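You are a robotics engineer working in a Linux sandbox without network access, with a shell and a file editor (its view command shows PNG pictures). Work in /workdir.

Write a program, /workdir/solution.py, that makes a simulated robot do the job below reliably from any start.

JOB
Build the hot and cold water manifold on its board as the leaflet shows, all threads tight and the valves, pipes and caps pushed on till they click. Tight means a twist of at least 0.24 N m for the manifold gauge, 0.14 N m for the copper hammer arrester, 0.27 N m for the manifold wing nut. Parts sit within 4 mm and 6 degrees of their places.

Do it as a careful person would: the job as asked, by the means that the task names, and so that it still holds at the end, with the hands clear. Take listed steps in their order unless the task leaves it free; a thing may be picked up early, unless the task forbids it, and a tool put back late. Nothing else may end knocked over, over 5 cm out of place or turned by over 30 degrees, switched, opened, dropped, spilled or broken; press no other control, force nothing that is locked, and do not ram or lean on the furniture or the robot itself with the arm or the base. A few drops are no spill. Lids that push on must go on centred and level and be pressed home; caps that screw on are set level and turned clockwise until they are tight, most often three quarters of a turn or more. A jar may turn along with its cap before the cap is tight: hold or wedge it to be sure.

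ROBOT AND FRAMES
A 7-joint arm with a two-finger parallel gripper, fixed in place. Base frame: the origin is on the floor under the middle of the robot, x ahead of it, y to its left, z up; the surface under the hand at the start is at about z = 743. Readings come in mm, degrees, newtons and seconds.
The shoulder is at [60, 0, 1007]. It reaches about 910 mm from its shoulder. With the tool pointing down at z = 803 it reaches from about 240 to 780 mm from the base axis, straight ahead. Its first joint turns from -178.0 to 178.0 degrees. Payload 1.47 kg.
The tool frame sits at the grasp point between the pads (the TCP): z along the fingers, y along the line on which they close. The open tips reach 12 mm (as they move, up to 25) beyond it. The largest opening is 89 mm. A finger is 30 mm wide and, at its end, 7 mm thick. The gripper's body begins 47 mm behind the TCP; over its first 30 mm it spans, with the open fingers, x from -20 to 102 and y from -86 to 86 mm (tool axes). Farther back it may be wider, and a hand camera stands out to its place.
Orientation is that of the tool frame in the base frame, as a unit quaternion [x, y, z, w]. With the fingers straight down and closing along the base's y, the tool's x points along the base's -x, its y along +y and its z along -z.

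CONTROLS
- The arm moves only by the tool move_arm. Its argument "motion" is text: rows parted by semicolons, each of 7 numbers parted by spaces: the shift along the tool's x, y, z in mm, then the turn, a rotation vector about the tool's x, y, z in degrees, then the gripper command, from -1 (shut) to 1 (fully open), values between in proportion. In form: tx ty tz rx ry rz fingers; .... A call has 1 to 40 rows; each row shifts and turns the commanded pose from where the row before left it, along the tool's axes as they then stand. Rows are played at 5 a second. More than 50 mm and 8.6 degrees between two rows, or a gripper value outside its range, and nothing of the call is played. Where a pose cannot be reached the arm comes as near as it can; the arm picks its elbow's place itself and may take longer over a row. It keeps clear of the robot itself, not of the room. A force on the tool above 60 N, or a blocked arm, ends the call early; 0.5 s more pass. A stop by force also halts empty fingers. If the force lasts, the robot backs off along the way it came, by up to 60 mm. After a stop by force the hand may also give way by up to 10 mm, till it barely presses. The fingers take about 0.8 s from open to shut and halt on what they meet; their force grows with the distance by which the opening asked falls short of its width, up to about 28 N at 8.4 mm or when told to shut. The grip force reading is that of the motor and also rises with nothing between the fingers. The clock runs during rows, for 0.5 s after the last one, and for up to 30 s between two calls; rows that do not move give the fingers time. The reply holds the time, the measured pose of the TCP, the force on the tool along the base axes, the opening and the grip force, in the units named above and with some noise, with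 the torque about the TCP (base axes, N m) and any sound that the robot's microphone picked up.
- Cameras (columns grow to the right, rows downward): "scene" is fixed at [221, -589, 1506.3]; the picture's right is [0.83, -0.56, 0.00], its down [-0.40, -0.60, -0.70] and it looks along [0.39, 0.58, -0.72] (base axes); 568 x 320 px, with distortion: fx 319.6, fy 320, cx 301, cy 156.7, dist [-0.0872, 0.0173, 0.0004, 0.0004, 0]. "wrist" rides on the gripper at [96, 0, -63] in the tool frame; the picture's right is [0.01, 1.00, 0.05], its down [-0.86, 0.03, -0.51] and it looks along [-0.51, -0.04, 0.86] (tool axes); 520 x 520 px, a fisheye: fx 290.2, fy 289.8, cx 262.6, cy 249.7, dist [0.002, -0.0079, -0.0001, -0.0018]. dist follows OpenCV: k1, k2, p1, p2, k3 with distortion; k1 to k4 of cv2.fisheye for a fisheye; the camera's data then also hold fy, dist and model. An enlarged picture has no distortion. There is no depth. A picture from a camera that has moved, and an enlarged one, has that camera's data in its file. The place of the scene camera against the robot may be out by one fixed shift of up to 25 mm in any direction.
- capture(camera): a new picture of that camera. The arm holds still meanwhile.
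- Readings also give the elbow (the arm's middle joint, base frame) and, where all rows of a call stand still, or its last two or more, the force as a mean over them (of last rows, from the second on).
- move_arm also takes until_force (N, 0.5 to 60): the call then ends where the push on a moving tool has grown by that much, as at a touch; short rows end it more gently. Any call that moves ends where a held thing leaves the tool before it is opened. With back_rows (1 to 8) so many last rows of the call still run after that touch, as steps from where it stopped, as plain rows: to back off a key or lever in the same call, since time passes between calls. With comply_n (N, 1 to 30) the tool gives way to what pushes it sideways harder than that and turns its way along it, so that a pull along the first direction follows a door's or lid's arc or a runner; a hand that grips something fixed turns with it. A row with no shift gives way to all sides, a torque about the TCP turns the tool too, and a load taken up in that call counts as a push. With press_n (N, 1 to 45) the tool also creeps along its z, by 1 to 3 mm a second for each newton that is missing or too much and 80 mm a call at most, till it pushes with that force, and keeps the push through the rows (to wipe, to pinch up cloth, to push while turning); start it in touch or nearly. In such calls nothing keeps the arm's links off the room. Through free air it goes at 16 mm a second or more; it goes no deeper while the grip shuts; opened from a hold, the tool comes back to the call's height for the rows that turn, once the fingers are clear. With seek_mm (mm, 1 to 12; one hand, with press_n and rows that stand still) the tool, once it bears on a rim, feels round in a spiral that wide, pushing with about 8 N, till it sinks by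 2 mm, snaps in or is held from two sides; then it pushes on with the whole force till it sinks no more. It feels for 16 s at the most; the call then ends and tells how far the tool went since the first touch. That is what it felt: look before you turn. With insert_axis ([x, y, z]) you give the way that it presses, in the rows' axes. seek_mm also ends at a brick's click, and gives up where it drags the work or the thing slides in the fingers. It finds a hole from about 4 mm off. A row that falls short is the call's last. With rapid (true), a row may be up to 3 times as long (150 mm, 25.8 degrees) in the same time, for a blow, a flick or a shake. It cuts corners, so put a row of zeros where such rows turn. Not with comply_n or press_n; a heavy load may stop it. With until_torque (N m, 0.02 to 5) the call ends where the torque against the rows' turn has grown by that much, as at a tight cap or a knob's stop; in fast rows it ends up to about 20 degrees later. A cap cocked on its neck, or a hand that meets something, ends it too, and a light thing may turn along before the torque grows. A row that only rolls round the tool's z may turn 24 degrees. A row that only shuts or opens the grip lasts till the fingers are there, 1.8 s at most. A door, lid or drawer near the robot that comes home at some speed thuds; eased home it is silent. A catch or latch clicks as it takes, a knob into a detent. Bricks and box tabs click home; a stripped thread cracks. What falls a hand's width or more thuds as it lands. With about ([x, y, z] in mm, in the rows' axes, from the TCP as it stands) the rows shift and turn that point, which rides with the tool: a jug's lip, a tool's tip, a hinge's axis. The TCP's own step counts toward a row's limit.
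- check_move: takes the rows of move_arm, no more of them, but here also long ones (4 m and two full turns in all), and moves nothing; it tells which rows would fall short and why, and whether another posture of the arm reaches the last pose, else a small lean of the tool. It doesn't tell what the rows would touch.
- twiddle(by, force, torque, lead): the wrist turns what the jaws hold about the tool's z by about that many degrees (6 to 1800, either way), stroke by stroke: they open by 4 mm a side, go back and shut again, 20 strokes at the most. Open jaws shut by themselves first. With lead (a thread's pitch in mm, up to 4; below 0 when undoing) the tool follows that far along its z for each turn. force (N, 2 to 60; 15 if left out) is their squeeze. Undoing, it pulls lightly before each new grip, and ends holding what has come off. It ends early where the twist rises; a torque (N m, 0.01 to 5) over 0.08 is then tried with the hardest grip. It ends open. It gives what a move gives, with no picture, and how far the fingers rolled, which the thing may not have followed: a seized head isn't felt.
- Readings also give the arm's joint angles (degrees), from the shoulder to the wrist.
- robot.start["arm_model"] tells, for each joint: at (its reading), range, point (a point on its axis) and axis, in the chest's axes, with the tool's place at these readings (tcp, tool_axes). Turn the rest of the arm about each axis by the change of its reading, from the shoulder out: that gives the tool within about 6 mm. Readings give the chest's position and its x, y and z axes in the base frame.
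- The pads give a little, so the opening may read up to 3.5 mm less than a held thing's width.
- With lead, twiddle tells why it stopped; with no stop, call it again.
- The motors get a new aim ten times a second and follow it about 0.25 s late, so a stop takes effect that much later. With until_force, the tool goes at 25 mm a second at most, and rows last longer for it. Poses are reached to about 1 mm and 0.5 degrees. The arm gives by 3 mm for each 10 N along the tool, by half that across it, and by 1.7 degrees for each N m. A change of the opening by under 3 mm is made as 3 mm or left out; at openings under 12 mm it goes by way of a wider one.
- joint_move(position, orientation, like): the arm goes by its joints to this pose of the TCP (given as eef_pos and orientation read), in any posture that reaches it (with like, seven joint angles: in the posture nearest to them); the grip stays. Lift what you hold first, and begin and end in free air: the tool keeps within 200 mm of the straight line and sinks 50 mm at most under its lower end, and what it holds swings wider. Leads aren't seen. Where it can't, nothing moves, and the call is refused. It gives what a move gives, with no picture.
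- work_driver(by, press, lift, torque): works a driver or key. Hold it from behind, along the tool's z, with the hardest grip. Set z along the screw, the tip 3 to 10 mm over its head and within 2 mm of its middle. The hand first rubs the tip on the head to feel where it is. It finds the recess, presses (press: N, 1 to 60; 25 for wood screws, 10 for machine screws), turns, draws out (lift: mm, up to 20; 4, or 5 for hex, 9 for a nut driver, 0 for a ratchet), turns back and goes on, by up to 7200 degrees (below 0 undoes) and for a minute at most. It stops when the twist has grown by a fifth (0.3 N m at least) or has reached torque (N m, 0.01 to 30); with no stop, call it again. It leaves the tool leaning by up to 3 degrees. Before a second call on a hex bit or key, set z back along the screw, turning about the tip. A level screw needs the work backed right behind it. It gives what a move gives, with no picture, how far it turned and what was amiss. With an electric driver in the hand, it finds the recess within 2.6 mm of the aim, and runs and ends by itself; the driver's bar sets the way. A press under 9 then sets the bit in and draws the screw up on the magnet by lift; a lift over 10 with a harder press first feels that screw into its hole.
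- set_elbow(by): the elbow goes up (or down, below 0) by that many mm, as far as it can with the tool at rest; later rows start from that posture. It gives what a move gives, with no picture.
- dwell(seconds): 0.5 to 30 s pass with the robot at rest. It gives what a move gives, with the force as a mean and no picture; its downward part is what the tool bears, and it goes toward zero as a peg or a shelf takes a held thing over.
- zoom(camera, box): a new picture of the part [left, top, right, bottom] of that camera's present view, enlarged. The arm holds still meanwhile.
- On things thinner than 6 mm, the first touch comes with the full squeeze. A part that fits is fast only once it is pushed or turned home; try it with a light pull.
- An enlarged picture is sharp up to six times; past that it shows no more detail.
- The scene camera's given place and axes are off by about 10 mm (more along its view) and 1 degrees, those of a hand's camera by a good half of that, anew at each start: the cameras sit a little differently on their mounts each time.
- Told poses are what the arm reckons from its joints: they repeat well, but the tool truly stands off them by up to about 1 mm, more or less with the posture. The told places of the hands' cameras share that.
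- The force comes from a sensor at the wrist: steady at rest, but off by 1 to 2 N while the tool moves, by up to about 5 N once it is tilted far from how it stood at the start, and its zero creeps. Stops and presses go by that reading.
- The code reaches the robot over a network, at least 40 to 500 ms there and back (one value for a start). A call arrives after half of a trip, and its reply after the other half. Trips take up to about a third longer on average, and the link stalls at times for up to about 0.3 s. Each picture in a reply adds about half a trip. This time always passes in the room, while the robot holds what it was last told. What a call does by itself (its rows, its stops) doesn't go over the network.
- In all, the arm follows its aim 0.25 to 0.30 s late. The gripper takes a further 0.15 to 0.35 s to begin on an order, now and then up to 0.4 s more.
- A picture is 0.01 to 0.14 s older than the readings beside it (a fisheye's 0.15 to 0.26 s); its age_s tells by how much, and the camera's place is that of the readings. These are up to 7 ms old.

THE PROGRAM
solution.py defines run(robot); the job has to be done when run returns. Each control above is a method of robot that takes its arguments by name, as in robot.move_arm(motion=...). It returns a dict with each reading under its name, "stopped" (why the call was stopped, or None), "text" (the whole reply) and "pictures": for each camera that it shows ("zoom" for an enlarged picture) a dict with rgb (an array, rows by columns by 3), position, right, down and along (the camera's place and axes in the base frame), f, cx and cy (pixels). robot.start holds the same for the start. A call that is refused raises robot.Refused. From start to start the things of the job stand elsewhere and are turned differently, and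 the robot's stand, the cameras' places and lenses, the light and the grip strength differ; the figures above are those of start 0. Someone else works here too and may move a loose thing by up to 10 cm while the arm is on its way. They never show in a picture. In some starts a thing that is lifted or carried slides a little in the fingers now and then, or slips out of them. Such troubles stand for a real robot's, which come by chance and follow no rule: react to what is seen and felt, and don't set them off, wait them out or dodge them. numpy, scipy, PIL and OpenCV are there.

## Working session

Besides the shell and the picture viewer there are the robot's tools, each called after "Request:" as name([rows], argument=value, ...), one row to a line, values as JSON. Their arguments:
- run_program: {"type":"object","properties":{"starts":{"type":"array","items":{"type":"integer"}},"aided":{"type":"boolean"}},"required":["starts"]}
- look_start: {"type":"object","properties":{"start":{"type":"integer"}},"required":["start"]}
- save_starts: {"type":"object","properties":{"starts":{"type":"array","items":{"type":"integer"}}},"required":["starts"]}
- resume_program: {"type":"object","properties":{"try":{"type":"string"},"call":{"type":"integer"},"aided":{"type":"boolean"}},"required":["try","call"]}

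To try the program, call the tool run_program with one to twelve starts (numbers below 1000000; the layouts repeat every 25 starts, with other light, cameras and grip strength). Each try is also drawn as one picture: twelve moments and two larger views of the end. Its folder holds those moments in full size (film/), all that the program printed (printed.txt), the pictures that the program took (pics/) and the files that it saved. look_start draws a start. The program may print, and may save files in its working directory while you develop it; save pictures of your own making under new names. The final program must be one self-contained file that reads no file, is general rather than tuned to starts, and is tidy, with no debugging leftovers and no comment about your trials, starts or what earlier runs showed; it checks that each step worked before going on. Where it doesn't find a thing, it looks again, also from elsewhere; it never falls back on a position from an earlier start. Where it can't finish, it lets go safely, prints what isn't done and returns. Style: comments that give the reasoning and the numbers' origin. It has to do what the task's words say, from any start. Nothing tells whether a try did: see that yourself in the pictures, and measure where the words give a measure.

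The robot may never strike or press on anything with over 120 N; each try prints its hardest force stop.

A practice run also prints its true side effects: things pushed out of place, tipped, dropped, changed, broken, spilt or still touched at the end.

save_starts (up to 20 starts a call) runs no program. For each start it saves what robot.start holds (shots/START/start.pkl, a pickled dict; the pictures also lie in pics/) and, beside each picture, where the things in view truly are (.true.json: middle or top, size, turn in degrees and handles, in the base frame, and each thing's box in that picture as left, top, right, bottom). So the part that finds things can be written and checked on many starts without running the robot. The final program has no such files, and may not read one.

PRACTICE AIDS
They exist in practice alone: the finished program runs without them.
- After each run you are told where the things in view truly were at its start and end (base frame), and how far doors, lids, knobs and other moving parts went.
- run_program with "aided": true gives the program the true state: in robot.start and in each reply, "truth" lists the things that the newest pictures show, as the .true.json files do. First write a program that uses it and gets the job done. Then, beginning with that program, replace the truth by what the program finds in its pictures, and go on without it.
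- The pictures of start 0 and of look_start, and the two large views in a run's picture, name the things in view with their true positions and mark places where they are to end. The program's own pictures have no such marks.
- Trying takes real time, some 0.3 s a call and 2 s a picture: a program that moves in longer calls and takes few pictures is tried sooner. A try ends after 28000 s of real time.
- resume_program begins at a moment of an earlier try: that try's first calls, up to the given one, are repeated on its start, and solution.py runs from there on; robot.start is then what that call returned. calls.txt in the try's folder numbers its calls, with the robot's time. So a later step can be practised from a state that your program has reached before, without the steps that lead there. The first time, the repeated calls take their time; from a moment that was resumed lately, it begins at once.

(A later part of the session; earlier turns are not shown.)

```bash
cd /workdir && ls && wc -l src/*.py && cat runs/016_start0/out.txt | head -120
```

```text
base.py
build.py
dev.py
hand0.py
m1.py
m2.py
m3.py
m4.py
m5.py
meas.py
mont.py
pics
runs
shots
solution.py
src
start0
t1.py
t2.py
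t3.py
t4.py
t5.py
t_cal.py
t_cal2.py
t_leaf.py
t_zoom.py
tmp
vis0.py
  187 src/a_head.py
  159 src/b_kit.py
  342 src/c_vision.py
  180 src/d_hand.py
  203 src/e_bench.py
  396 src/f_job.py
   68 src/z_dev.py
 1535 total
[26 31] cal [-1.64  4.56  4.41 -0.17 -0.31  0.01] [638.09   0.8  760.99] y-1.6 t0.0 1.0001
[44 64]   search: new [('cap', 737, 374, 750, 0), ('strap', 493, -69, 743, 0), ('cap', 717, 230, 749, 0), ('red trunk', 561, -320, 742, 0), ('gauge', 637, -374, 750, 0), ('cap', 691, 271, 749, 0), ('cap', 718, 322, 749, 0), ('red valve', 577, 328, 750, 0), ('strap', 424, 39, 742, 0), ('blue valve', 576, 273, 750, 0), ('cup', 649, 216, 750, 0), ('red valve', 579, 382, 750, 0), ('blue pipe', 654, 380, 749, 0), ('blue pipe', 651, 270, 750, 0), ('arrester', 717, -377, 750, 0), ('blue trunk', 600, -226, 742, 0), ('red pipe', 652, 325, 750, 0), ('blue valve', 592, 210, 750, 0), ('red pipe', 628, 237, 751, 0), ('wing nut', 578, -393, 742, 0), ('wing nut', 498, -395, 742, 0)] missing {'cup': 3}
[44 64] STEP hot trunk
[46 99]   confirm [ 560.71 -319.52  742.37] y11.7 t0.0 d [0.11 0.1  0.35] [0.57]
[50 104]   confirm [ 560.73 -319.52  742.12] y11.7 t0.0 d [ 0.02 -0.   -0.25] [0.57, 0.46]
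[57 121]   grip [ 0.07 -0.04 31.31] d [ 0.01 -0.09 -0.07] [-0.   -0.14  0.  ] free 0.39 [-0.12 -0.09 -0.28] 
[61 131]   enter True pose [682.7   -0.22 797.3   88.32  -0.27  -0.1 ] off [-0.1  -0.08  0.1  -0.02  0.19  0.02]
[67 138]   seat True 0.53 [ 0.55 -0.08  0.87] yaw -0.0 tilt 0.1
[67 138] STEP cold trunk
[69 143]   confirm [ 600.53 -226.07  742.03] y-6.2 t0.0 d [0.12 0.17 0.07] [0.52]
[73 148]   confirm [ 600.49 -226.18  741.73] y-6.3 t0.0 d [-0.04 -0.12 -0.3 ] [0.52, 0.46]
[80 164]   grip [-0.17 -0.09 34.65] d [-0.18 -0.14  3.08] [ 0.   -0.44  0.17] free 0.40 [-0.18 -0.14  3.08] SLID
[84 173]   enter True pose [593.23   1.99 800.64  88.41  -0.21  -0.1 ] off [ 0.37  0.21  0.26 -0.2   0.37  0.09]
[90 181]   seat True 0.50 [0.39 0.42 0.7 ] yaw -0.0 tilt 0.3
[90 181] STEP left strap
[92 188]   confirm [424.6   38.9  742.83] y155.8 t0.0 d [0.11 0.08 0.56] [0.48]
[96 194]   confirm [424.64  38.96 742.84] y155.8 t0.0 d [0.04 0.06 0.  ] [0.48, 0.54]
[103 206]   grip [-0.17  0.03 27.3 ] d [-0.05  0.03  0.24] [ 0.   -0.04  0.11] free 0.49 [-0.18  0.04  0.45] 
[107 216]   enter True pose [641.25 112.4  816.6  178.42   0.02  -0.19] off [ 0.25  0.7  -0.1  -0.14 -0.03  0.08]
[113 224]   seat True 0.69 [-0.72 -0.08  0.98] yaw -0.1 tilt 1.3
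[113 224] STEP right strap
[115 229]   confirm [493.41 -69.49 742.38] y15.5 t0.0 d [ 0.48 -0.15 -0.4 ] [0.68]
[119 237]   confirm [493.31 -69.58 742.33] y15.4 t0.0 d [-0.1  -0.08 -0.05] [0.67, 0.49]
[126 250]   grip [ 0.42  0.01 28.18] d [0.28 0.03 0.01] [ 0.   -0.12  0.02] free 0.50 [ 0.44  0.02 -0.17] 
[130 259]   enter True pose [ 634.46 -110.68  817.47  178.37   -0.19   -0.25] off [ 0.54  0.28 -0.47  0.14 -0.04  0.14]
[136 267]   seat True 0.68 [0.72 0.37 0.59] yaw 0.1 tilt 0.2
[136 267] STEP left wing nut
[138 273]   confirm [ 497.9  -395.    745.54] y117.6 t0.0 d [-0.22  0.18  3.9 ] [0.52]
[142 280]   confirm [ 497.88 -395.    742.22] y116.2 t0.0 d [-0.03 -0.01 -3.32] [0.5, 0.37]
[149 294]   grip [ 0.78 -0.07 28.76] d [ 0.01 -0.08 -0.02] [-0.01 -0.16 -0.13] free 0.36 [-0.59 -0.05  0.37] 
[153 302]   enter True pose [641.01 111.49 833.06 253.35   0.27  -0.01] off [-0.11  0.21  6.54 -0.02  0.03 -0.2 ]
[246 507]   tighten True 0.42 [641.5  112.8  832.1  217.7    0.04  -0.11]
[252 514]   seat True 0.35 [ 0.11  0.01 -0.56] yaw 60.5 tilt 0.7
[252 514] STEP right wing nut
[254 521]   confirm [ 577.52 -393.39  743.34] y91.0 t0.0 d [-0.44 -0.39  1.07] [0.49]
[258 528]   confirm [ 577.6  -393.35  741.93] y90.9 t0.0 d [ 0.09  0.05 -1.41] [0.48, 0.37]
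[265 541]   grip [-1.2   0.03 26.47] d [-0.71  0.01 -1.69] [-0.   -0.17  0.09] free 0.30 [-0.2   0.01 -2.46] 
[268 548]   enter False pose [ 635.81 -110.06  830.77  223.09    0.23   -0.12] off [-0.41  0.06 12.23  0.24 -0.06 -0.3 ]
[270 550]   grip [-1.11 -0.03 26.18] d [ 0.1  -0.06 -0.29] [ 0.02 -0.25  0.05] free 0.29 [ 0.55 -0.05 -0.82] 
[273 556]   enter False pose [ 635.69 -110.24  830.49  223.14    0.39   -0.32] off [ 0.01 -0.06 12.11 -0.33 -0.22 -0.11]
[275 558]   grip [-1.01 -0.02 26.03] d [ 0.1   0.01 -0.15] [ 0.02 -0.24 -0.03] free 0.30 [ 2.5  -0.   -1.91] 
[278 564]   enter False pose [ 636.12 -109.82  830.34  223.11    0.54   -0.51] off [ 0.78 -0.18 12.86 -0.3   0.2   0.18]
[280 566]   grip [-0.93 -0.   25.92] d [ 0.09  0.02 -0.12] [ 0.02 -0.16 -0.05] free 0.30 [ 1.03  0.03 -0.88] 
[284 574]   enter True pose [ 634.81 -111.    830.23  223.07    0.64   -0.64] off [-0.21  0.1   6.07  0.26 -0.19 -0.17]
[374 800]   tighten True 0.39 [ 635.   -110.6   831.9   194.93    0.03   -0.23]
[380 807]   seat True 0.40 [-0.05 -0.03 -0.48] yaw 37.9 tilt 1.1
[380 807] STEP gauge
[382 815]   confirm [ 637.76 -374.15  750.05] y0.0 t0.0 d [ 0.59  0.06 -0.12] [0.7]
[386 823]   confirm [ 637.73 -374.2   749.77] y-0.8 t0.0 d [-0.03 -0.05 -0.28] [0.7, 0.66]
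[395 843]   grip [ 0.08 -0.09 46.45] d [ 0.1  -0.08 -0.27] [-0.05 -0.24  0.  ] free 0.52 [ 0.17 -0.08 -0.34] 
[400 852]   enter True pose [595.22  63.81 848.77 253.19   0.34  -0.08] off [ 0.08 -0.21  5.03 -0.02  0.21 -0.09]
[460 986]   tighten True 0.58 [595.1   64.4  848.3  121.33  -0.1    0.06]
[466 993]   seat True 0.66 [ 0.17  0.36 -1.02] yaw 0.1 tilt 0.1
[466 993] STEP arrester
[468 998]   confirm [ 717.16 -376.3   751.06] y-4.8 t0.0 d [0.2  0.33 1.1 ] [0.53]
[472 1003]   confirm [ 717.18 -376.29  750.3 ] y-4.2 t0.0 d [ 0.03  0.01 -0.75] [0.52, 0.41]
[477 1014]   ! travel/go stopped in row 14: the held thing left the tool; the commanded pose is now the measured one ['heard: thud'] F [0.3, -0.5, 0.7]
[477 1014]   MISHAP in insert stopped in row 14: the held thing left the tool
[484 1023]   search: new [] missing {'arrester': 1, 'cup': 3}
[488 1031]   seat False 0.04 [-0.37  0.25  7.16] yaw -0.2 tilt 1.3
[501 1053]   ! travel/go  ['out of reach, approached as far as the arm can: row 5 (row 5: joint 1 at its end (1 is at the shoulder); short by 11.0 mm and 0.0 degrees)'] F [0.2, -0.2, 0.5]
[501 1053]   MISHAP in search the arm fell short
[503 1055]   ! rise/go  ['out of reach, approached as far as the arm can: row 4 (row 4: joint 1 at its end (1 is at the shoulder); short by 3.0 mm and 0.0 degrees)'] F [0.2, -0.3, 0.2]
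[503 1055]   MISHAP in let_go the arm fell short
[503 1055] END cpu 73
```

```bash
cd /workdir && cat src/a_head.py src/b_kit.py
```

```text
"""Builds the hot and cold water manifold on its board, in the leaflet's order.

Every part is a small solid model whose outlines are fitted to the wrist camera's pictures.
The board serves first as a target on which that camera is calibrated, and it gives the
height of the bench and the size of the kit. Each part is then looked at again just before it
is gripped, measured in the hand, and fitted by touch; depth, clicks, torque and a last look
tell whether it is home. Units are mm, degrees, N and N m, in the base frame unless noted.
"""
import copy
from collections import namedtuple
from functools import cached_property

import cv2
import numpy as np
from scipy.optimize import least_squares
from scipy.spatial import ConvexHull
from scipy.spatial.transform import Rotation

UP = np.array([0.0, 0.0, 1.0])
ANY, RED, BLUE, BRASS, COPPER, STEEL, WHITE, DARK = range(8)


class Mishap(Exception):
    """A step went wrong in such a way that it can be tried anew."""


# ------------------------------------------------------------------------------- geometry

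def turn(x=0.0, y=0.0, z=0.0):
    """The matrix of a rotation vector."""
    return Rotation.from_rotvec([x, y, z], degrees=True).as_matrix()


def turn_vector(matrix):
    return Rotation.from_matrix(matrix).as_rotvec(degrees=True)


def swing(a, b):
    """The rotation vector of the least turn that takes unit vector a to b."""
    axis = np.cross(a, b)
    return unit(axis) * np.degrees(np.arctan2(np.linalg.norm(axis), np.dot(a, b)))


def unit(v):
    return v / np.maximum(np.linalg.norm(v, axis=-1, keepdims=True), 1e-9)


def bearing(v):
    return np.degrees(np.arctan2(v[1], v[0]))


def wrap(angle, period=360.0):
    return (angle + period / 2) % period - period / 2


class Frame:
    """A place p and axes R. Calling it takes points out of it; @ chains two frames."""

    def __init__(self, p=(0, 0, 0), R=None):
        self.p = np.array(p, float)
        self.R = np.eye(3) if R is None else R

    def __call__(self, points):
        return np.asarray(points, float) @ self.R.T + self.p

    def __matmul__(self, other):
        return Frame(self(other.p), self.R @ other.R)

    def inverse(self):
        back = np.linalg.inv(self.R)
        return Frame(-back @ self.p, back)

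    def moved(self, shift, spin=(0, 0, 0)):
        """Shifted, and turned about its own origin, along the outer axes."""
        return Frame(self.p + shift, turn(*spin) @ self.R)

    @property
    def yaw(self):
        return bearing(self.R[:, 0])

    @property
    def tilt(self):
        return np.linalg.norm(swing(UP, self.R[:, 2]))


def lathe(*rings, at=(0, 0), sides=24, start=0):
    """Corners of a turned solid, given as (radius, height) rings."""
    angles = np.radians(start + np.arange(sides) * 360 / sides)
    return np.array([[at[0] + r * np.cos(a), at[1] + r * np.sin(a), z]
                     for r, z in rings for a in angles])


def block(xs, ys, zs):
    return np.array([[x, y, z] for x in xs for y in ys for z in zs], float)


def span(half, middle=0.0):
    return middle - half, middle + half


def faces(corners):
    """The planes of a convex solid, as rows (outward normal, offset)."""
    return np.unique(ConvexHull(corners).equations.round(5), axis=0)


def hidden(points, eye, solids):
    """Which points are cut off from the eye by one of the convex solids."""
    result = np.zeros(len(points), bool)
    for planes in solids:
        height = points @ planes[:, :3].T + planes[:, 3]
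        rate = (eye - points) @ planes[:, :3].T
        at = -height / np.where(abs(rate) < 1e-9, 1e-9, rate)
        result |= (np.where(rate < 0, at, 0).max(1, initial=0)
                   < np.where(rate >= 0, at, 1).min(1, initial=1))
    return result


def outside(points, solids):
    """How far each point lies outside the convex solids at least; below 0 is inside."""
    return np.min([(points @ s[:, :3].T + s[:, 3]).max(-1) for s in solids], 0)


class Shape:
    """Coloured convex solids and flat, upward marks, sampled along edges and over the skin."""

    def __init__(self, solids, marks=(), step=1.5, scale=1.0):
        solids = [(colour, corners * scale) for colour, corners in solids]
        marks = [(colour, corners * scale) for colour, corners in marks]
        self.solids = [faces(corners) for _, corners in solids]
        self.corners = np.vstack([corners for _, corners in solids])
        self.middle = (self.corners.min(0) + self.corners.max(0)) / 2
        self.radius = np.linalg.norm(self.corners - self.middle, axis=1).max()
        edges, skin, colours = [], [], []
        dice = np.random.default_rng(0)

        def add_edge(a, b, left, right):
            count = max(1, round(np.linalg.norm(b - a) / step))
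            edges.extend((a + (b - a) * (k + 0.5) / count, unit(b - a), left, right)
                         for k in range(count))

        for colour, corners in solids:
            hull = ConvexHull(corners)
            normals, triangles = hull.equations[:, :3], corners[hull.simplices]
            for f, others in enumerate(hull.neighbors):
                for k, g in enumerate(others):
                    if g > f and normals[f] @ normals[g] < 0.9999:
                        add_edge(*np.delete(triangles[f], k, 0), normals[f], normals[g])
            sides = triangles[:, 1:] - triangles[:, :1]
            area = np.linalg.norm(np.cross(sides[:, 0], sides[:, 1]), axis=1) / 2
            for f in dice.choice(len(area), int(area.sum() / (2 * step) ** 2), p=area / area.sum()):
                skin.append((dice.dirichlet([1, 1, 1]) @ triangles[f], normals[f]))
                colours.append(colour)
        for colour, corners in marks:
            inner = (corners[::3] + 2 * corners.mean(0)) / 3
            skin += [(point, UP) for point in inner]
            colours += [colour] * len(inner)
        skin, colours = np.array(skin), np.array(colours)
        for colour, corners in marks:
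            for a, b in zip(corners, np.roll(corners, 1, 0)):
                add_edge(a, b, UP, UP)
            over = faces(np.vstack([corners - UP, corners + UP]))
            colours[outside(skin[:, 0], [over]) < 0] = colour
        bare = outside(skin[:, 0] + 0.2 * skin[:, 1], self.solids) > 0
        self.skin, self.normals, self.colours = skin[bare, 0], skin[bare, 1], colours[bare]
        edges = np.array(edges)
        edges = edges[outside(edges[:, 0] + 0.1 * (edges[:, 2] + edges[:, 3]), self.solids) > 0]
        self.points, self.tangents, self.left, self.right = edges.transpose(1, 0, 2)
        bend = (self.left * self.right).sum(1)
        self.crease = (bend < 0.9) | (bend > 0.9999)  # Not the facets that stand for a curve.

    def outline(self, eye, most=2000):
        """Indices of the edge points that show from the eye, as silhouette or as crease."""
        sight = eye - self.points
        a, b = (sight * self.left).sum(1) > 0, (sight * self.right).sum(1) > 0
        index = np.flatnonzero((a ^ b) | (self.crease & a & b))
        index = index[::1 + len(index) // most]
        lifted = self.points[index] + 0.1 * (self.left[index] + self.right[index])
        return index[~hidden(lifted, eye, self.solids)]

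    def front(self, eye, most=300):
        """Indices of the coloured skin points that the eye sees fairly squarely."""
        index = np.flatnonzero((unit(eye - self.skin) * self.normals).sum(1) > 0.25)
        index = index[self.colours[index] != ANY]
        index = index[::1 + len(index) // most]
        return index[~hidden(self.skin[index] + 0.2 * self.normals[index], eye, self.solids)]


# -------------------------------------------------------------------------------- the kit
# Sizes are measured from close pictures of the parts. A whole kit is larger or smaller by a
# few percent, which the board tells. Heights count from a part's foot.

BOARD_THICK, TRAY_THICK = 18.4, 8.0
LABELS = np.array([[15.9, 0, 0], [-76.8, 0, 0]])  # HOT and COLD; x runs from cold to hot.
TRUNK_X, SADDLE_Y, SADDLE_FLOOR, STUD_TOP = 44.72, 111.62, 5.0, 57.4
PORT_X, PORT_TOP, STUBS_X, STUB_TOP = -61.77, 47.2, (5.02, 61.5), 53.3  # Along a trunk.
VALVE_TOP, PIPE_TOP = 54.2, 70.0


def stud(y=0.0):
    return STEEL, lathe((4, 4), (4, STUD_TOP - 1), (3, STUD_TOP), at=(0, y), sides=16)


def board_shape(scale=1.0):
    solids = [(ANY, block(span(89), span(164.1), (-BOARD_THICK, 0)))]
    marks = [(colour, block(span(7.8, at[0]), span(24.75), [0])[[0, 1, 3, 2]])
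             for colour, at in zip((RED, BLUE), LABELS)]
    for end in (-1, 1):
        y = end * SADDLE_Y
        solids += [stud(y), (DARK, block(span(70.2), span(14.5, y), (0, 3.6)))]
        for x in span(TRUNK_X):
            solids.append((DARK, block(span(11.6, x), (end * 139.2, end * 144.6), (0, 21.7))))
            solids += [(DARK, block(span(3.15, wall), span(13.6, y), (0, 21.4)))
                       for wall in span(18.95, x)]
        marks += [(ANY, lathe((3.07, 1.5), at=(x, end * 152.3), sides=12)) for x in span(77.3)]
    return Shape(solids, marks, 2.5, scale)


def trunk_shape(colour, scale):
    solids = [(colour, block(span(133), span(14.5), (0, 29.3)))]
    for x, r, top, metal in [(PORT_X, 6.1, PORT_TOP, BRASS)] + [(x, 7.8, STUB_TOP, COPPER)
                                                                for x in STUBS_X]:
        solids += [(metal, lathe((r, 34.4), (r, top - 0.95), (r - 0.95, top), at=(x, 0))),
                   (BRASS, lathe((12.7, 29.3), (12.7, 33.4), (11.7, 34.4), at=(x, 0), sides=6,
                                 start=30))]
    return Shape(solids, (), 3.0, scale)


def strap_shape(scale):
    solids = [(STEEL, block(span(11), span(67.4), (7.7, 15)))]
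    solids += [(STEEL, block(span(11), span(2.9, y), (0, 8))) for y in span(64.5)]
    return Shape(solids, [(DARK, lathe((4.24, 15), sides=36))], 2.5, scale)


def nut_shape(scale):
    solids = [(STEEL, lathe((8.9, 0), (8.9, 12.4)))]
    solids += [(STEEL, block(span(5.85, x), span(2.4), (5.4, 21.4))) for x in span(14.35)]
    return Shape(solids, [(DARK, lathe((4.23, 12.4)))], 1.2, scale)


def gauge_shape(scale):
    solids = [(DARK, lathe((24.82, 23.3), (24.82, 43.35), (23.82, 44.35), sides=48)),
              (BRASS, lathe((11.5, 0), (11.5, 23.3)))]
    return Shape(solids, [(WHITE, lathe((22.53, 44.35), sides=48))], 1.8, scale)


def arrester_shape(scale):
    return Shape([(COPPER, lathe((11.3, 25.4), (14.32, 28.4), (14.32, 82), (10, 88.9))),
                  (BRASS, lathe((12.5, 0), (12.5, 18.5)))], (), 1.8, scale)


def valve_shape(colour, scale):
    solids = [(BRASS, lathe((13.6, 53.6), (13.1, VALVE_TOP))),
              (colour, lathe((13.7, 37.3), (13.7, 53.7))), (BRASS, lathe((13.3, 0), (13.3, 38))),
              (colour, block(span(5.2), (-22.3, -18), (12.6, 43.5)))]
    return Shape(solids, [(ANY, lathe((9.2, VALVE_TOP)))], 1.5, scale)


def pipe_shape(colour, scale):
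    solids = [(colour, lathe((6.9, 0), (7.84, 1), (7.84, PIPE_TOP - 0.8), (7.04, PIPE_TOP))),
              (STEEL, lathe((10.5, 16), (10.5, 20)))]
    return Shape(solids, [(DARK, lathe((5.64, PIPE_TOP)))], 1.3, scale)


def cap_shape(scale):
    return Shape([(BRASS, lathe((12.47, 5.8), (12.47, 21.4), (8.9, 24.5))),
                  (DARK, lathe((12.4, 0), (12.4, 5.4)))], (), 1.3, scale)


def cup_shape(scale):
    """A pipe's holder on the tray. It is looked for only so that the fingers can avoid it."""
    return Shape([(STEEL, lathe((13, 0), (13, 14.3)))], [(DARK, lathe((8.5, 14.3)))], 1.5, scale)


# count: how many the kit has. period: the turn after which it looks the same, 0 if it is round.
# width, tips: its width between the pads, and how high on it the fingertips end. They end high
# enough to clear what stands beside its seat. grips: the tool's yaws against the part's own.
Kind = namedtuple("Kind", "name shape count period width tips grips")


def kit(scale):
    anyhow = range(0, 360, 15)
    beside_handle = [side + off for side in (90, 270) for off in (-20, -10, 0, 10, 20)]
    rows = [("strap", strap_shape(scale), 2, 180, 22.0, 2.5, (90, 270)),
            ("wing nut", nut_shape(scale), 2, 180, 17.8, 3.5, (0, 180)),
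            ("gauge", gauge_shape(scale), 1, 0, 49.6, 24.0, anyhow),
            ("arrester", arrester_shape(scale), 1, 0, 28.6, 52.0, anyhow),
            ("cap", cap_shape(scale), 4, 0, 24.9, 2.5, anyhow),
            ("cup", cup_shape(scale), 4, 0, 26.0, 0.0, ())]
    for word, colour in (("red", RED), ("blue", BLUE)):
        rows += [(word + " trunk", trunk_shape(colour, scale), 1, 360, 30.0, 6.0, (0, 180)),
                 (word + " valve", valve_shape(colour, scale), 2, 360, 27.2, 32.0, beside_handle),
                 (word + " pipe", pipe_shape(colour, scale), 2, 0, 15.7, 36.0, anyhow)]
    return {name: Kind(name, shape, count, period, width * scale, tips * scale, grips)
            for name, shape, count, period, width, tips, grips in rows}


# base: the step whose part carries this one. seat, yaw: where on that its foot belongs.
# travel: how far above the seat it first meets the base. slack: how far above the seat it may
# come to rest once it has entered. joint: how it is made fast. torque: the twist asked for.
Step = namedtuple("Step", "name kind base seat yaw travel slack joint torque", defaults=[0])


def leaflet():
    """The leaflet's steps. Red goes by the HOT label, the threaded ports point to the left,
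    and the valves' handles to the front. The low gauge precedes the tall arrester, which the
    leaflet shows in the same panel, so that the hand has room to turn it."""
    lines = (("hot", "red", TRUNK_X), ("cold", "blue", -TRUNK_X))
    ends = (("left", SADDLE_Y), ("right", -SADDLE_Y))
    outlets = [(line, colour, number, x) for line, colour, _ in lines
               for number, x in enumerate(STUBS_X, 1)]
    steps = [Step(f"{line} trunk", f"{colour} trunk", "board", (x, 0, SADDLE_FLOOR), -90,
                  16.7, 2.5, "lay") for line, colour, x in lines]
    steps += [Step(f"{end} strap", "strap", "board", (0, y, 28.3), 90, 21.4, 2.5, "lay")
              for end, y in ends]
    steps += [Step(f"{end} wing nut", "wing nut", "board", (0, y, 43.3), 0, 14.1, 11, "screw", 0.27)
              for end, y in ends]
    steps += [Step(name, name, base, (PORT_X, 0, PORT_TOP - 11), 0, 11, 8.5, "screw", torque)
              for name, base, torque in (("gauge", "cold trunk", 0.24),
                                         ("arrester", "hot trunk", 0.14))]
    steps += [Step(f"{line} valve {n}", f"{colour} valve", f"{line} trunk",
                   (x, 0, STUB_TOP - 18), 0, 18, 14, "push") for line, colour, n, x in outlets]
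    steps += [Step(f"{line} pipe {n}", f"{colour} pipe", f"{line} valve {n}",
                   (0, 0, VALVE_TOP - 18), 0, 18, 14, "push") for line, colour, n, _ in outlets]
    steps += [Step(f"{line} cap {n}", "cap", f"{line} pipe {n}",
                   (0, 0, PIPE_TOP - 18), 0, 18, 14, "push") for line, _, n, _ in outlets]
    return steps


def hand_solids(opening):
    """Fingers, knuckles, body and camera of the gripper, in the tool frame."""
    gap, tip = opening / 2, fingertip(opening)
    solids = [block(span(45), span(max(60, gap + 42)), (-160, -47)),
              block((45, 118), span(22), (-120, -45))]
    for side in ([1, 1, 1], [1, -1, 1]):
        knuckle = np.vstack([block(span(19), (gap + 2, gap + 21), [tip - 38]),
                             block(span(21), (gap + 2, gap + 43), [-47])])
        solids += [side * block(span(15), (gap, gap + 7.5), (tip - 17, tip)),
                   side * block(span(15), (gap, gap + 12.5), (tip - 43, tip - 16)), side * knuckle]
    return solids


def fingertip(opening):
    """How far the fingertips stand beyond the TCP. They swing on links of 55 mm."""
    return np.sqrt(55.0 ** 2 - (opening / 2 - 8.94) ** 2) - 30.0
```

```bash
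cd /workdir && cat src/c_vision.py
```

```text
# --------------------------------------------------------------------------------- seeing

COARSE, FINE = (2.0, 1.5, 1.2, 1.0), (0.7, 0.5, 0.4, 0.3)  # Reaches of a fit's rounds.
RECOGNISED = 0.17  # True parts agree by 0.25 to 0.7, chance edges mostly by less than this.


def ramp(value, zero, one):
    return np.clip((value - zero) / (one - zero), 0, 1)


def sample(image, pixels):
    pixels = pixels.astype(np.float32)
    return cv2.remap(image, pixels[..., 0], pixels[..., 1], cv2.INTER_LINEAR,
                     borderMode=cv2.BORDER_REPLICATE)


def colour_votes(rgb):
    """How well each pixel fits each of the colours ANY to DARK, from 0 to 1.

    The limits are wide, for the colour cast changes and metal mirrors both lamps and shade.
    """
    r, g, b = np.moveaxis(rgb.astype(np.float32) + 8, -1, 0)
    most, least = np.maximum(np.maximum(r, g), b), np.minimum(np.minimum(r, g), b)
    strength, hue = 1 - least / most, (g - b) / np.maximum(r - b, 1)  # Hue 0 is red, 1 yellow.
    glint = ramp(np.minimum(r, g), 235, 255)
    warm = ramp(1 - b / r, 0.5, 0.68)
    grey = ramp(strength, 0.36, 0.2)
    return np.array([np.ones_like(r), ramp(1 - g / r, 0.35, 0.55) * ramp(hue, 0.38, 0.23),
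                     ramp(b / r, 0.95, 1.35), np.maximum(warm * ramp(hue, 0.2, 0.35), glint),
                     np.maximum(warm * ramp(hue, 0.08, 0.18) * ramp(hue, 0.75, 0.55), glint),
                     grey * ramp(most, 35, 65), grey * ramp(most, 110, 170), ramp(most, 95, 55)])


def colour_score(votes, colours):
    """Joins the votes of skin points. Each colour counts alike, however small its patch."""
    groups = [colours == colour for colour in set(colours)]
    logs = [np.log(0.05 + 0.95 * votes[..., group].mean(-1)) for group in groups]
    return np.exp(np.average(logs, 0, [min(group.sum(), 10) for group in groups]))


class View:
    """One picture of the wrist camera, with the pose and the opening of the hand that took it."""

    BINS, REACH = 8, 320  # Edge directions, and half the side of the plan made for searching.

    def __init__(self, picture, mount, opening, correction):
        self.rgb, self.opening = picture["rgb"], opening
        self.told = camera_frame(picture)
        self.tool = self.told @ mount.inverse()
        self.fingers = [faces(self.tool(s)) for s in hand_solids(opening)[2:]]
        self.focal = np.array([picture["f"], picture.get("fy", picture["f"])])
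        self.bend = np.r_[picture["dist"][::-1], 1] if picture.get("model") == "fisheye" else None
        # Pixel middles are whole numbers here. The fisheye's picture lies a further quarter
        # of a pixel off, as measured against enlarged pictures of the same things.
        self.centre = np.r_[picture["cx"], picture["cy"]] - (0.5 if self.bend is None else 0.75)
        self.correct(correction)
        self.plans = {}

    def correct(self, correction):
        self.camera = self.told @ Frame(correction[:3], turn(*correction[3:6]))

    def from_hand(self):
        """The same picture, with the tool frame in place of the base frame."""
        view = copy.copy(self)
        view.camera = self.tool.inverse() @ self.camera
        view.fingers = [faces(solid) for solid in hand_solids(self.opening)[2:]]
        return view

    def project(self, points):
        local = (np.asarray(points, float) - self.camera.p) @ self.camera.R
        off = np.maximum(np.hypot(local[..., :1], local[..., 1:2]), 1e-9)
        angle = np.minimum(np.arctan2(off, local[..., 2:]), 1.3)
        out = np.tan(angle) if self.bend is None else angle * np.polyval(self.bend, angle ** 2)
        return self.centre + self.focal * local[..., :2] * out / off

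    def level(self, height):
        """The pixels of a level grid of 1 mm under the camera."""
        cells = np.arange(-self.REACH, self.REACH)
        x, y = np.meshgrid(self.camera.p[0] + cells, self.camera.p[1] + cells, indexing="ij")
        return self.project(np.stack([x, y, np.full_like(x, height)], -1))

    def framed(self, pixels):
        """Whether pixels lie well inside the picture, and inside a fisheye's round image."""
        inside = ((pixels > 6) & (pixels < np.array(self.rgb.shape[1::-1]) - 7)).all(-1)
        return inside & (np.linalg.norm((pixels - self.centre) / self.focal, axis=-1) < 1.0)

    def shows(self, points, blockers=()):
        points = np.atleast_2d(points)
        return (self.framed(self.project(points))
                & ~hidden(points, self.camera.p, [*self.fingers, *blockers]))

    def pixels_per_mm(self, point):
        return self.focal[0] / np.linalg.norm(point - self.camera.p)

    @cached_property
    def tone(self):
        """Log brightness, in which an edge is as strong in the shade as in the light."""
        return cv2.GaussianBlur(np.log(self.rgb.astype(np.float32) + 20), (0, 0),
                                1.0 if self.bend is None else 0.6)

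    def edges(self, shape, frame, reach, blockers=()):
        """Looks across the model's outline for the nearest clear edge, within about reach mm.

        Gives the model's points, the pixels found, the outline's normals, and weights 0 to 1.
        """
        index = shape.outline(frame.inverse()(self.camera.p))
        index = index[self.shows(frame(shape.points[index]), blockers)]
        points = shape.points[index]
        pixels = self.project(frame(points))
        if not len(index):
            return points, pixels, pixels, np.zeros(0)
        along = unit(self.project(frame(points + 0.01 * shape.tangents[index])) - pixels)
        across = along[:, ::-1] * [1, -1]
        width = max(reach * self.pixels_per_mm(frame(points.mean(0))), 1.0)
        steps = np.arange(-int(2 * width) - 2, int(2 * width) + 3)
        line = pixels[:, None] + steps[:, None] * across[:, None]
        before, here, after = (sample(self.tone, line + k * along[:, None]) for k in (-1.5, 0, 1.5))
        profile = (before + here + after) / 3
        slope = np.linalg.norm(profile[:, 2:] - profile[:, :-2], axis=2) / 2
        left, peak, right = slope[:, :-2], slope[:, 1:-1], slope[:, 2:]
        offset = steps[2:-2] + np.clip(
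            (left - right) / np.minimum(2 * (left + right) - 4 * peak, -1e-9), -0.5, 0.5)
        # An edge that runs another way than the outline changes along it too, and is discounted.
        clear = np.maximum(peak - np.linalg.norm(after - before, axis=2)[:, 2:-2] / 2.5 - 0.01, 0)
        merit = ((peak > left) & (peak >= right)) * clear / (clear + 0.05)
        merit = merit * np.exp(-0.5 * (offset / width) ** 2)
        best = np.arange(len(index)), merit.argmax(1)
        return points, pixels + offset[best][:, None] * across, across, merit[best]

    def plan(self, height):
        """The picture laid on a level plane at 1 mm a cell, as layers of edges and colours."""
        if height not in self.plans:
            pixels = self.level(height)
            tone = sample(self.tone, pixels)
            dx, dy = np.gradient(tone, axis=(0, 1))
            slopes = np.array([np.linalg.norm(dy * float(np.cos(a)) - dx * float(np.sin(a)), axis=2)
                               for a in np.arange(self.BINS) * np.pi / self.BINS])
            clear = np.maximum(slopes - 1.5 * np.roll(slopes, self.BINS // 2, 0) - 0.015, 0)
            layers = [cv2.dilate(layer, np.ones((3, 3))) for layer in clear / (clear + 0.05)]
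            layers = np.concatenate([layers, colour_votes(sample(self.rgb, pixels))])
            self.plans[height] = (255 * layers * self.framed(pixels)).astype(np.uint8)
        return self.plans[height]

    def rough_scores(self, shape, R, places, height):
        """A quick score of the model at many places that lie near each other."""
        eye = self.camera.p
        local_eye = (eye - places.mean(0)) @ R
        rim, skin = shape.outline(local_eye, 100), shape.front(local_eye, 35)
        points = np.vstack([shape.points[rim], shape.skin[skin]]) @ R.T - eye
        sight, along = points[:len(rim)] + places.mean(0), shape.tangents[rim] @ R.T
        along = along - sight * along[:, 2:] / sight[:, 2:]
        layer = np.r_[np.round(bearing(along.T) * self.BINS / 180).astype(int) % self.BINS,
                      self.BINS + shape.colours[skin]]
        stretch = (height - eye[2]) / (points[:, 2] + places[0, 2])
        x, y = (np.clip((points[:, k] + places[:, k:k + 1]) * stretch + self.REACH + 0.5,
                        0, 2 * self.REACH - 1).astype(int) for k in (0, 1))
        votes = self.plan(height)[layer, x, y] / 255
        return votes[:, :len(rim)].mean(1) * colour_score(votes[:, len(rim):], shape.colours[skin])


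def camera_frame(picture):
    axes = np.array([picture["right"], picture["down"], picture["along"]]).T
    return Frame(picture["position"], Rotation.from_matrix(axes).as_matrix())


def adjust(shape, views, frame_in, spread, reaches, blockers=()):
    """Fits parameters x so that the model, put at frame_in(x, view), lies on the views' edges.

    They are expected within spread of 0. Each reach is one Gauss-Newton round, coarse to fine.
    """
    spread = np.maximum(np.array(spread, float), 1e-3)
    x = np.zeros(len(spread))
    for reach in reaches:
        normal, pull = np.diag(spread ** -2.0), x / spread ** 2
        for view in views:
            frame = frame_in(x, view)
            points, found, across, weight = view.edges(shape, frame, reach, blockers)
            if weight.sum() < 3:
                continue
            misses = np.array([((view.project(frame_in(trial, view)(points)) - found)
                                * across).sum(1) for trial in [*(x + 1e-3 * np.eye(len(x))), x]])
            rates = (misses[:-1] - misses[-1]) / 1e-3
            # Neighbouring points err alike, so a view counts as 30 points, each good to
            # 0.15 mm of the model, half a pixel, and a share of the reach.
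            error = 0.5 + view.pixels_per_mm(frame(points.mean(0))) * max(0.15, reach / 3)
            weight = weight * 30 / len(weight) / error ** 2
            normal += (rates * weight) @ rates.T
            pull += (rates * weight) @ misses[-1]
        x = x - np.linalg.solve(normal, pull)
    return x


def fit(shape, frame, views, spread, reaches, blockers=()):
    """The frame of a part that stands still, refined on the views."""
    x = adjust(shape, views, lambda x, _: frame.moved(x[:3], x[3:]), spread, reaches, blockers)
    return frame.moved(x[:3], x[3:])


def likeness(shape, frame, view, blockers=(), reach=0.7):
    """How well outline and colours fit, from 0 to 1; None if the view shows too little."""
    skin = shape.front(frame.inverse()(view.camera.p))
    shown = skin[view.shows(frame(shape.skin[skin]), blockers)]
    _, _, across, weight = view.edges(shape, frame, reach, blockers)
    if len(shown) < max(0.2 * len(skin), 1) or len(weight) < 15:
        return None
    # The worst direction counts for half, or the sides of a long part would hide wrong ends.
    facing = (across @ lathe((1, 0), sides=12)[:6, :2].T) ** 4
    outline = (weight.mean() + (weight @ facing / (facing.sum(0) + 1e-6)).min()) / 2
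    votes = colour_votes(sample(view.rgb, view.project(frame(shape.skin[shown]))[None])[0])
    colours = shape.colours[shown]
    return outline * colour_score(votes[colours, np.arange(len(shown))], colours)


def agreement(shape, frame, views, blockers=(), reach=0.7):
    """The mean likeness over the views that show the part, less if they are few."""
    scores = [likeness(shape, frame, view, blockers, reach) for view in views]
    scores = [score for score in scores if score is not None]
    return sum(scores) / (len(scores) + 0.15)


def best_fit(shape, guesses, views, spread, blockers=(), tries=3):
    """Fits from the likeliest few guesses; gives the best agreement and its frame."""
    if len(guesses) > tries:
        guesses = sorted(guesses, key=lambda g: -agreement(shape, g, views, blockers, 1.8))[:tries]
    frames = [fit(shape, guess, views, spread, COARSE + FINE, blockers) for guess in guesses]
    return max(((agreement(shape, frame, views, blockers), frame) for frame in frames),
               key=lambda result: result[0])


def proposals(shape, rests, views, area, height, count):
    """The likeliest frames of a model in the area (x0, x1, y0, y1).

    rests lists how it may lie, as frames over the origin. Only cells where some view has one
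    of the model's colours are scored, tile by tile, as its looks change little within a tile.
    """
    step = 1.5 if shape.radius < 50 else 2.0
    main = [c for c in range(RED, DARK) if (shape.colours == c).mean() > 0.15]
    found = []
    for x in np.arange(area[0], area[1], 90):
        for y in np.arange(area[2], area[3], 90):
            grid = np.mgrid[x:x + 90:step, y:y + 90:step, 0:1].reshape(3, -1).T
            near = nearest_views(views, grid.mean(0) + UP * height, 2)
            cells = {}
            for rest in rests if near else ():
                middle = rest(shape.middle)
                level = round(middle[2])
                if level not in cells:
                    votes = [colour_votes(sample(v.rgb, v.project(grid + UP * level + off)[None]))
                             for v in near for off in ([6, 0, 0], [-3, 5, 0], [-3, -5, 0])]
                    cells[level] = grid[np.array(votes)[:, main, 0].max(1).mean(0) > 0.4]
                if len(cells[level]):
                    places = cells[level] + rest.p - middle * [1, 1, 0]
                    scores = sum(v.rough_scores(shape, rest.R, places, height) for v in near)
                    found += [(scores[k] / len(near), cells[level][k] + 2 * level * UP,
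                               Frame(places[k], rest.R))
                              for k in peaks(scores, places, 4, 10)]
    if not found:
        return []
    scores, middles, frames = zip(*found)
    return [frames[k] for k in peaks(np.array(scores), np.array(middles), count, 8)
            if scores[k] > 0.1]


def peaks(scores, places, count, apart):
    """Indices of the best scores whose places lie that far apart."""
    scores, best = scores.copy(), []
    while len(best) < count and scores.max() > 0:
        best.append(scores.argmax())
        scores[np.linalg.norm(places - places[best[-1]], axis=1) < apart] = 0
    return best


def nearest_views(views, point, count):
    """The nearest few of the views that show the point and its surroundings."""
    around = point + lathe((30, 0), sides=4)
    return sorted((view for view in views if view.shows(around).all()
                   and abs(point - view.camera.p)[:2].max() < view.REACH - 90),
                  key=lambda view: np.linalg.norm(view.camera.p - point))[:count]


def find_labels(view, height):
    """The middles of the HOT and COLD labels if the board is at that height, or None.

    The board is where a redder and a bluer patch than their surroundings lie between two dark
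    bars, the saddles. Contrast is used since a lamp can bleach the labels themselves.
    """
    r, g, b = np.moveaxis(sample(view.tone, view.level(height)), -1, 0)
    red, blue = (cv2.blur(a, (5, 5)) - cv2.blur(a, (75, 45)) for a in (r - g, b - r))
    dark = cv2.blur(g, (75, 101)) - cv2.blur(g, (25, 101))
    slack = np.ones((15, 15))
    cues = [(cv2.dilate(cv2.blur(patch, (41, 13)), slack), at)
            for patch, at in zip((red, blue), LABELS)]
    cues += [(cv2.dilate(dark, slack, iterations=2) / 3, (0, y, 0)) for y in span(SADDLE_Y)]
    yaws = np.arange(-30, 31, 5)
    scores = np.array([np.min([np.roll(cue, -(turn(z=yaw) @ at)[:2].astype(int), (0, 1))
                               for cue, at in cues], 0) for yaw in yaws])
    k, *middle = np.unravel_index(scores.argmax(), scores.shape)
    if scores.max() < 0.1:
        return None
    cells, labels = np.moveaxis(np.indices(red.shape), 0, -1), []
    for patch, at in zip((red, blue), LABELS):
        at = middle + (turn(z=yaws[k]) @ at)[:2]
        for _ in range(3):
            near = (abs(cells - at) < (17, 36)).all(-1)
            at = cells[near & (patch > 0.35 * patch[near].max())].mean(0)
        labels.append([*(view.camera.p[:2] + at - view.REACH), height])
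    return np.array(labels)


def calibrate(wide, close, height):
    """The camera's correction, the board's frame and the kit's scale, from views of the board.

    The labels in the wide views give a start; the edges in the close ones make it exact.
    """
    seen = [(view, find_labels(view, height)) for view in wide]
    seen = [(view, labels) for view, labels in seen if labels is not None]
    if len(seen) < 4:
        raise Mishap("the board's labels are not to be seen")
    hot, cold = np.median([labels for _, labels in seen], 0)
    seen = [(view, view.project(labels)) for view, labels in seen
            if abs(labels - (hot, cold)).max() < 35]
    guess = Frame(hot, turn(z=bearing(hot - cold))) @ Frame(-LABELS[0])
    # The camera's shift and turn, the board's shift and turn, and its size in percent.
    spread = np.array([6, 6, 6, 1, 1, 1, 20, 20, 20, 5, 5])

    def board_in(x, view):
        view.correct(x)
        return Frame(guess.p + x[6:9], turn(z=x[9]) @ guess.R * (1 + x[10] / 100))

    def misses(x):
        return np.concatenate([(view.project(board_in(x, view)(LABELS)) - pixels).ravel() / 0.5
                               for view, pixels in seen] + [x / spread])

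    x, shape = least_squares(misses, np.zeros(11), loss="soft_l1").x, board_shape()
    for views, reaches in ((wide, (3, 3, 2, 2, 1.5, 1.5, 1, 1)), (close, (1, 0.8, 0.6) + (0.5,) * 5)):
        x = x + adjust(shape, views, lambda dx, view: board_in(x + dx, view), spread, reaches)
    support = np.mean([view.edges(shape, board_in(x, view), 0.7)[3].mean() for view in close])
    if support < 0.3:
        raise Mishap("the board does not fit its pictures")
    return x[:6], guess.moved(x[6:9], UP * x[9]), 1 + x[10] / 100
```

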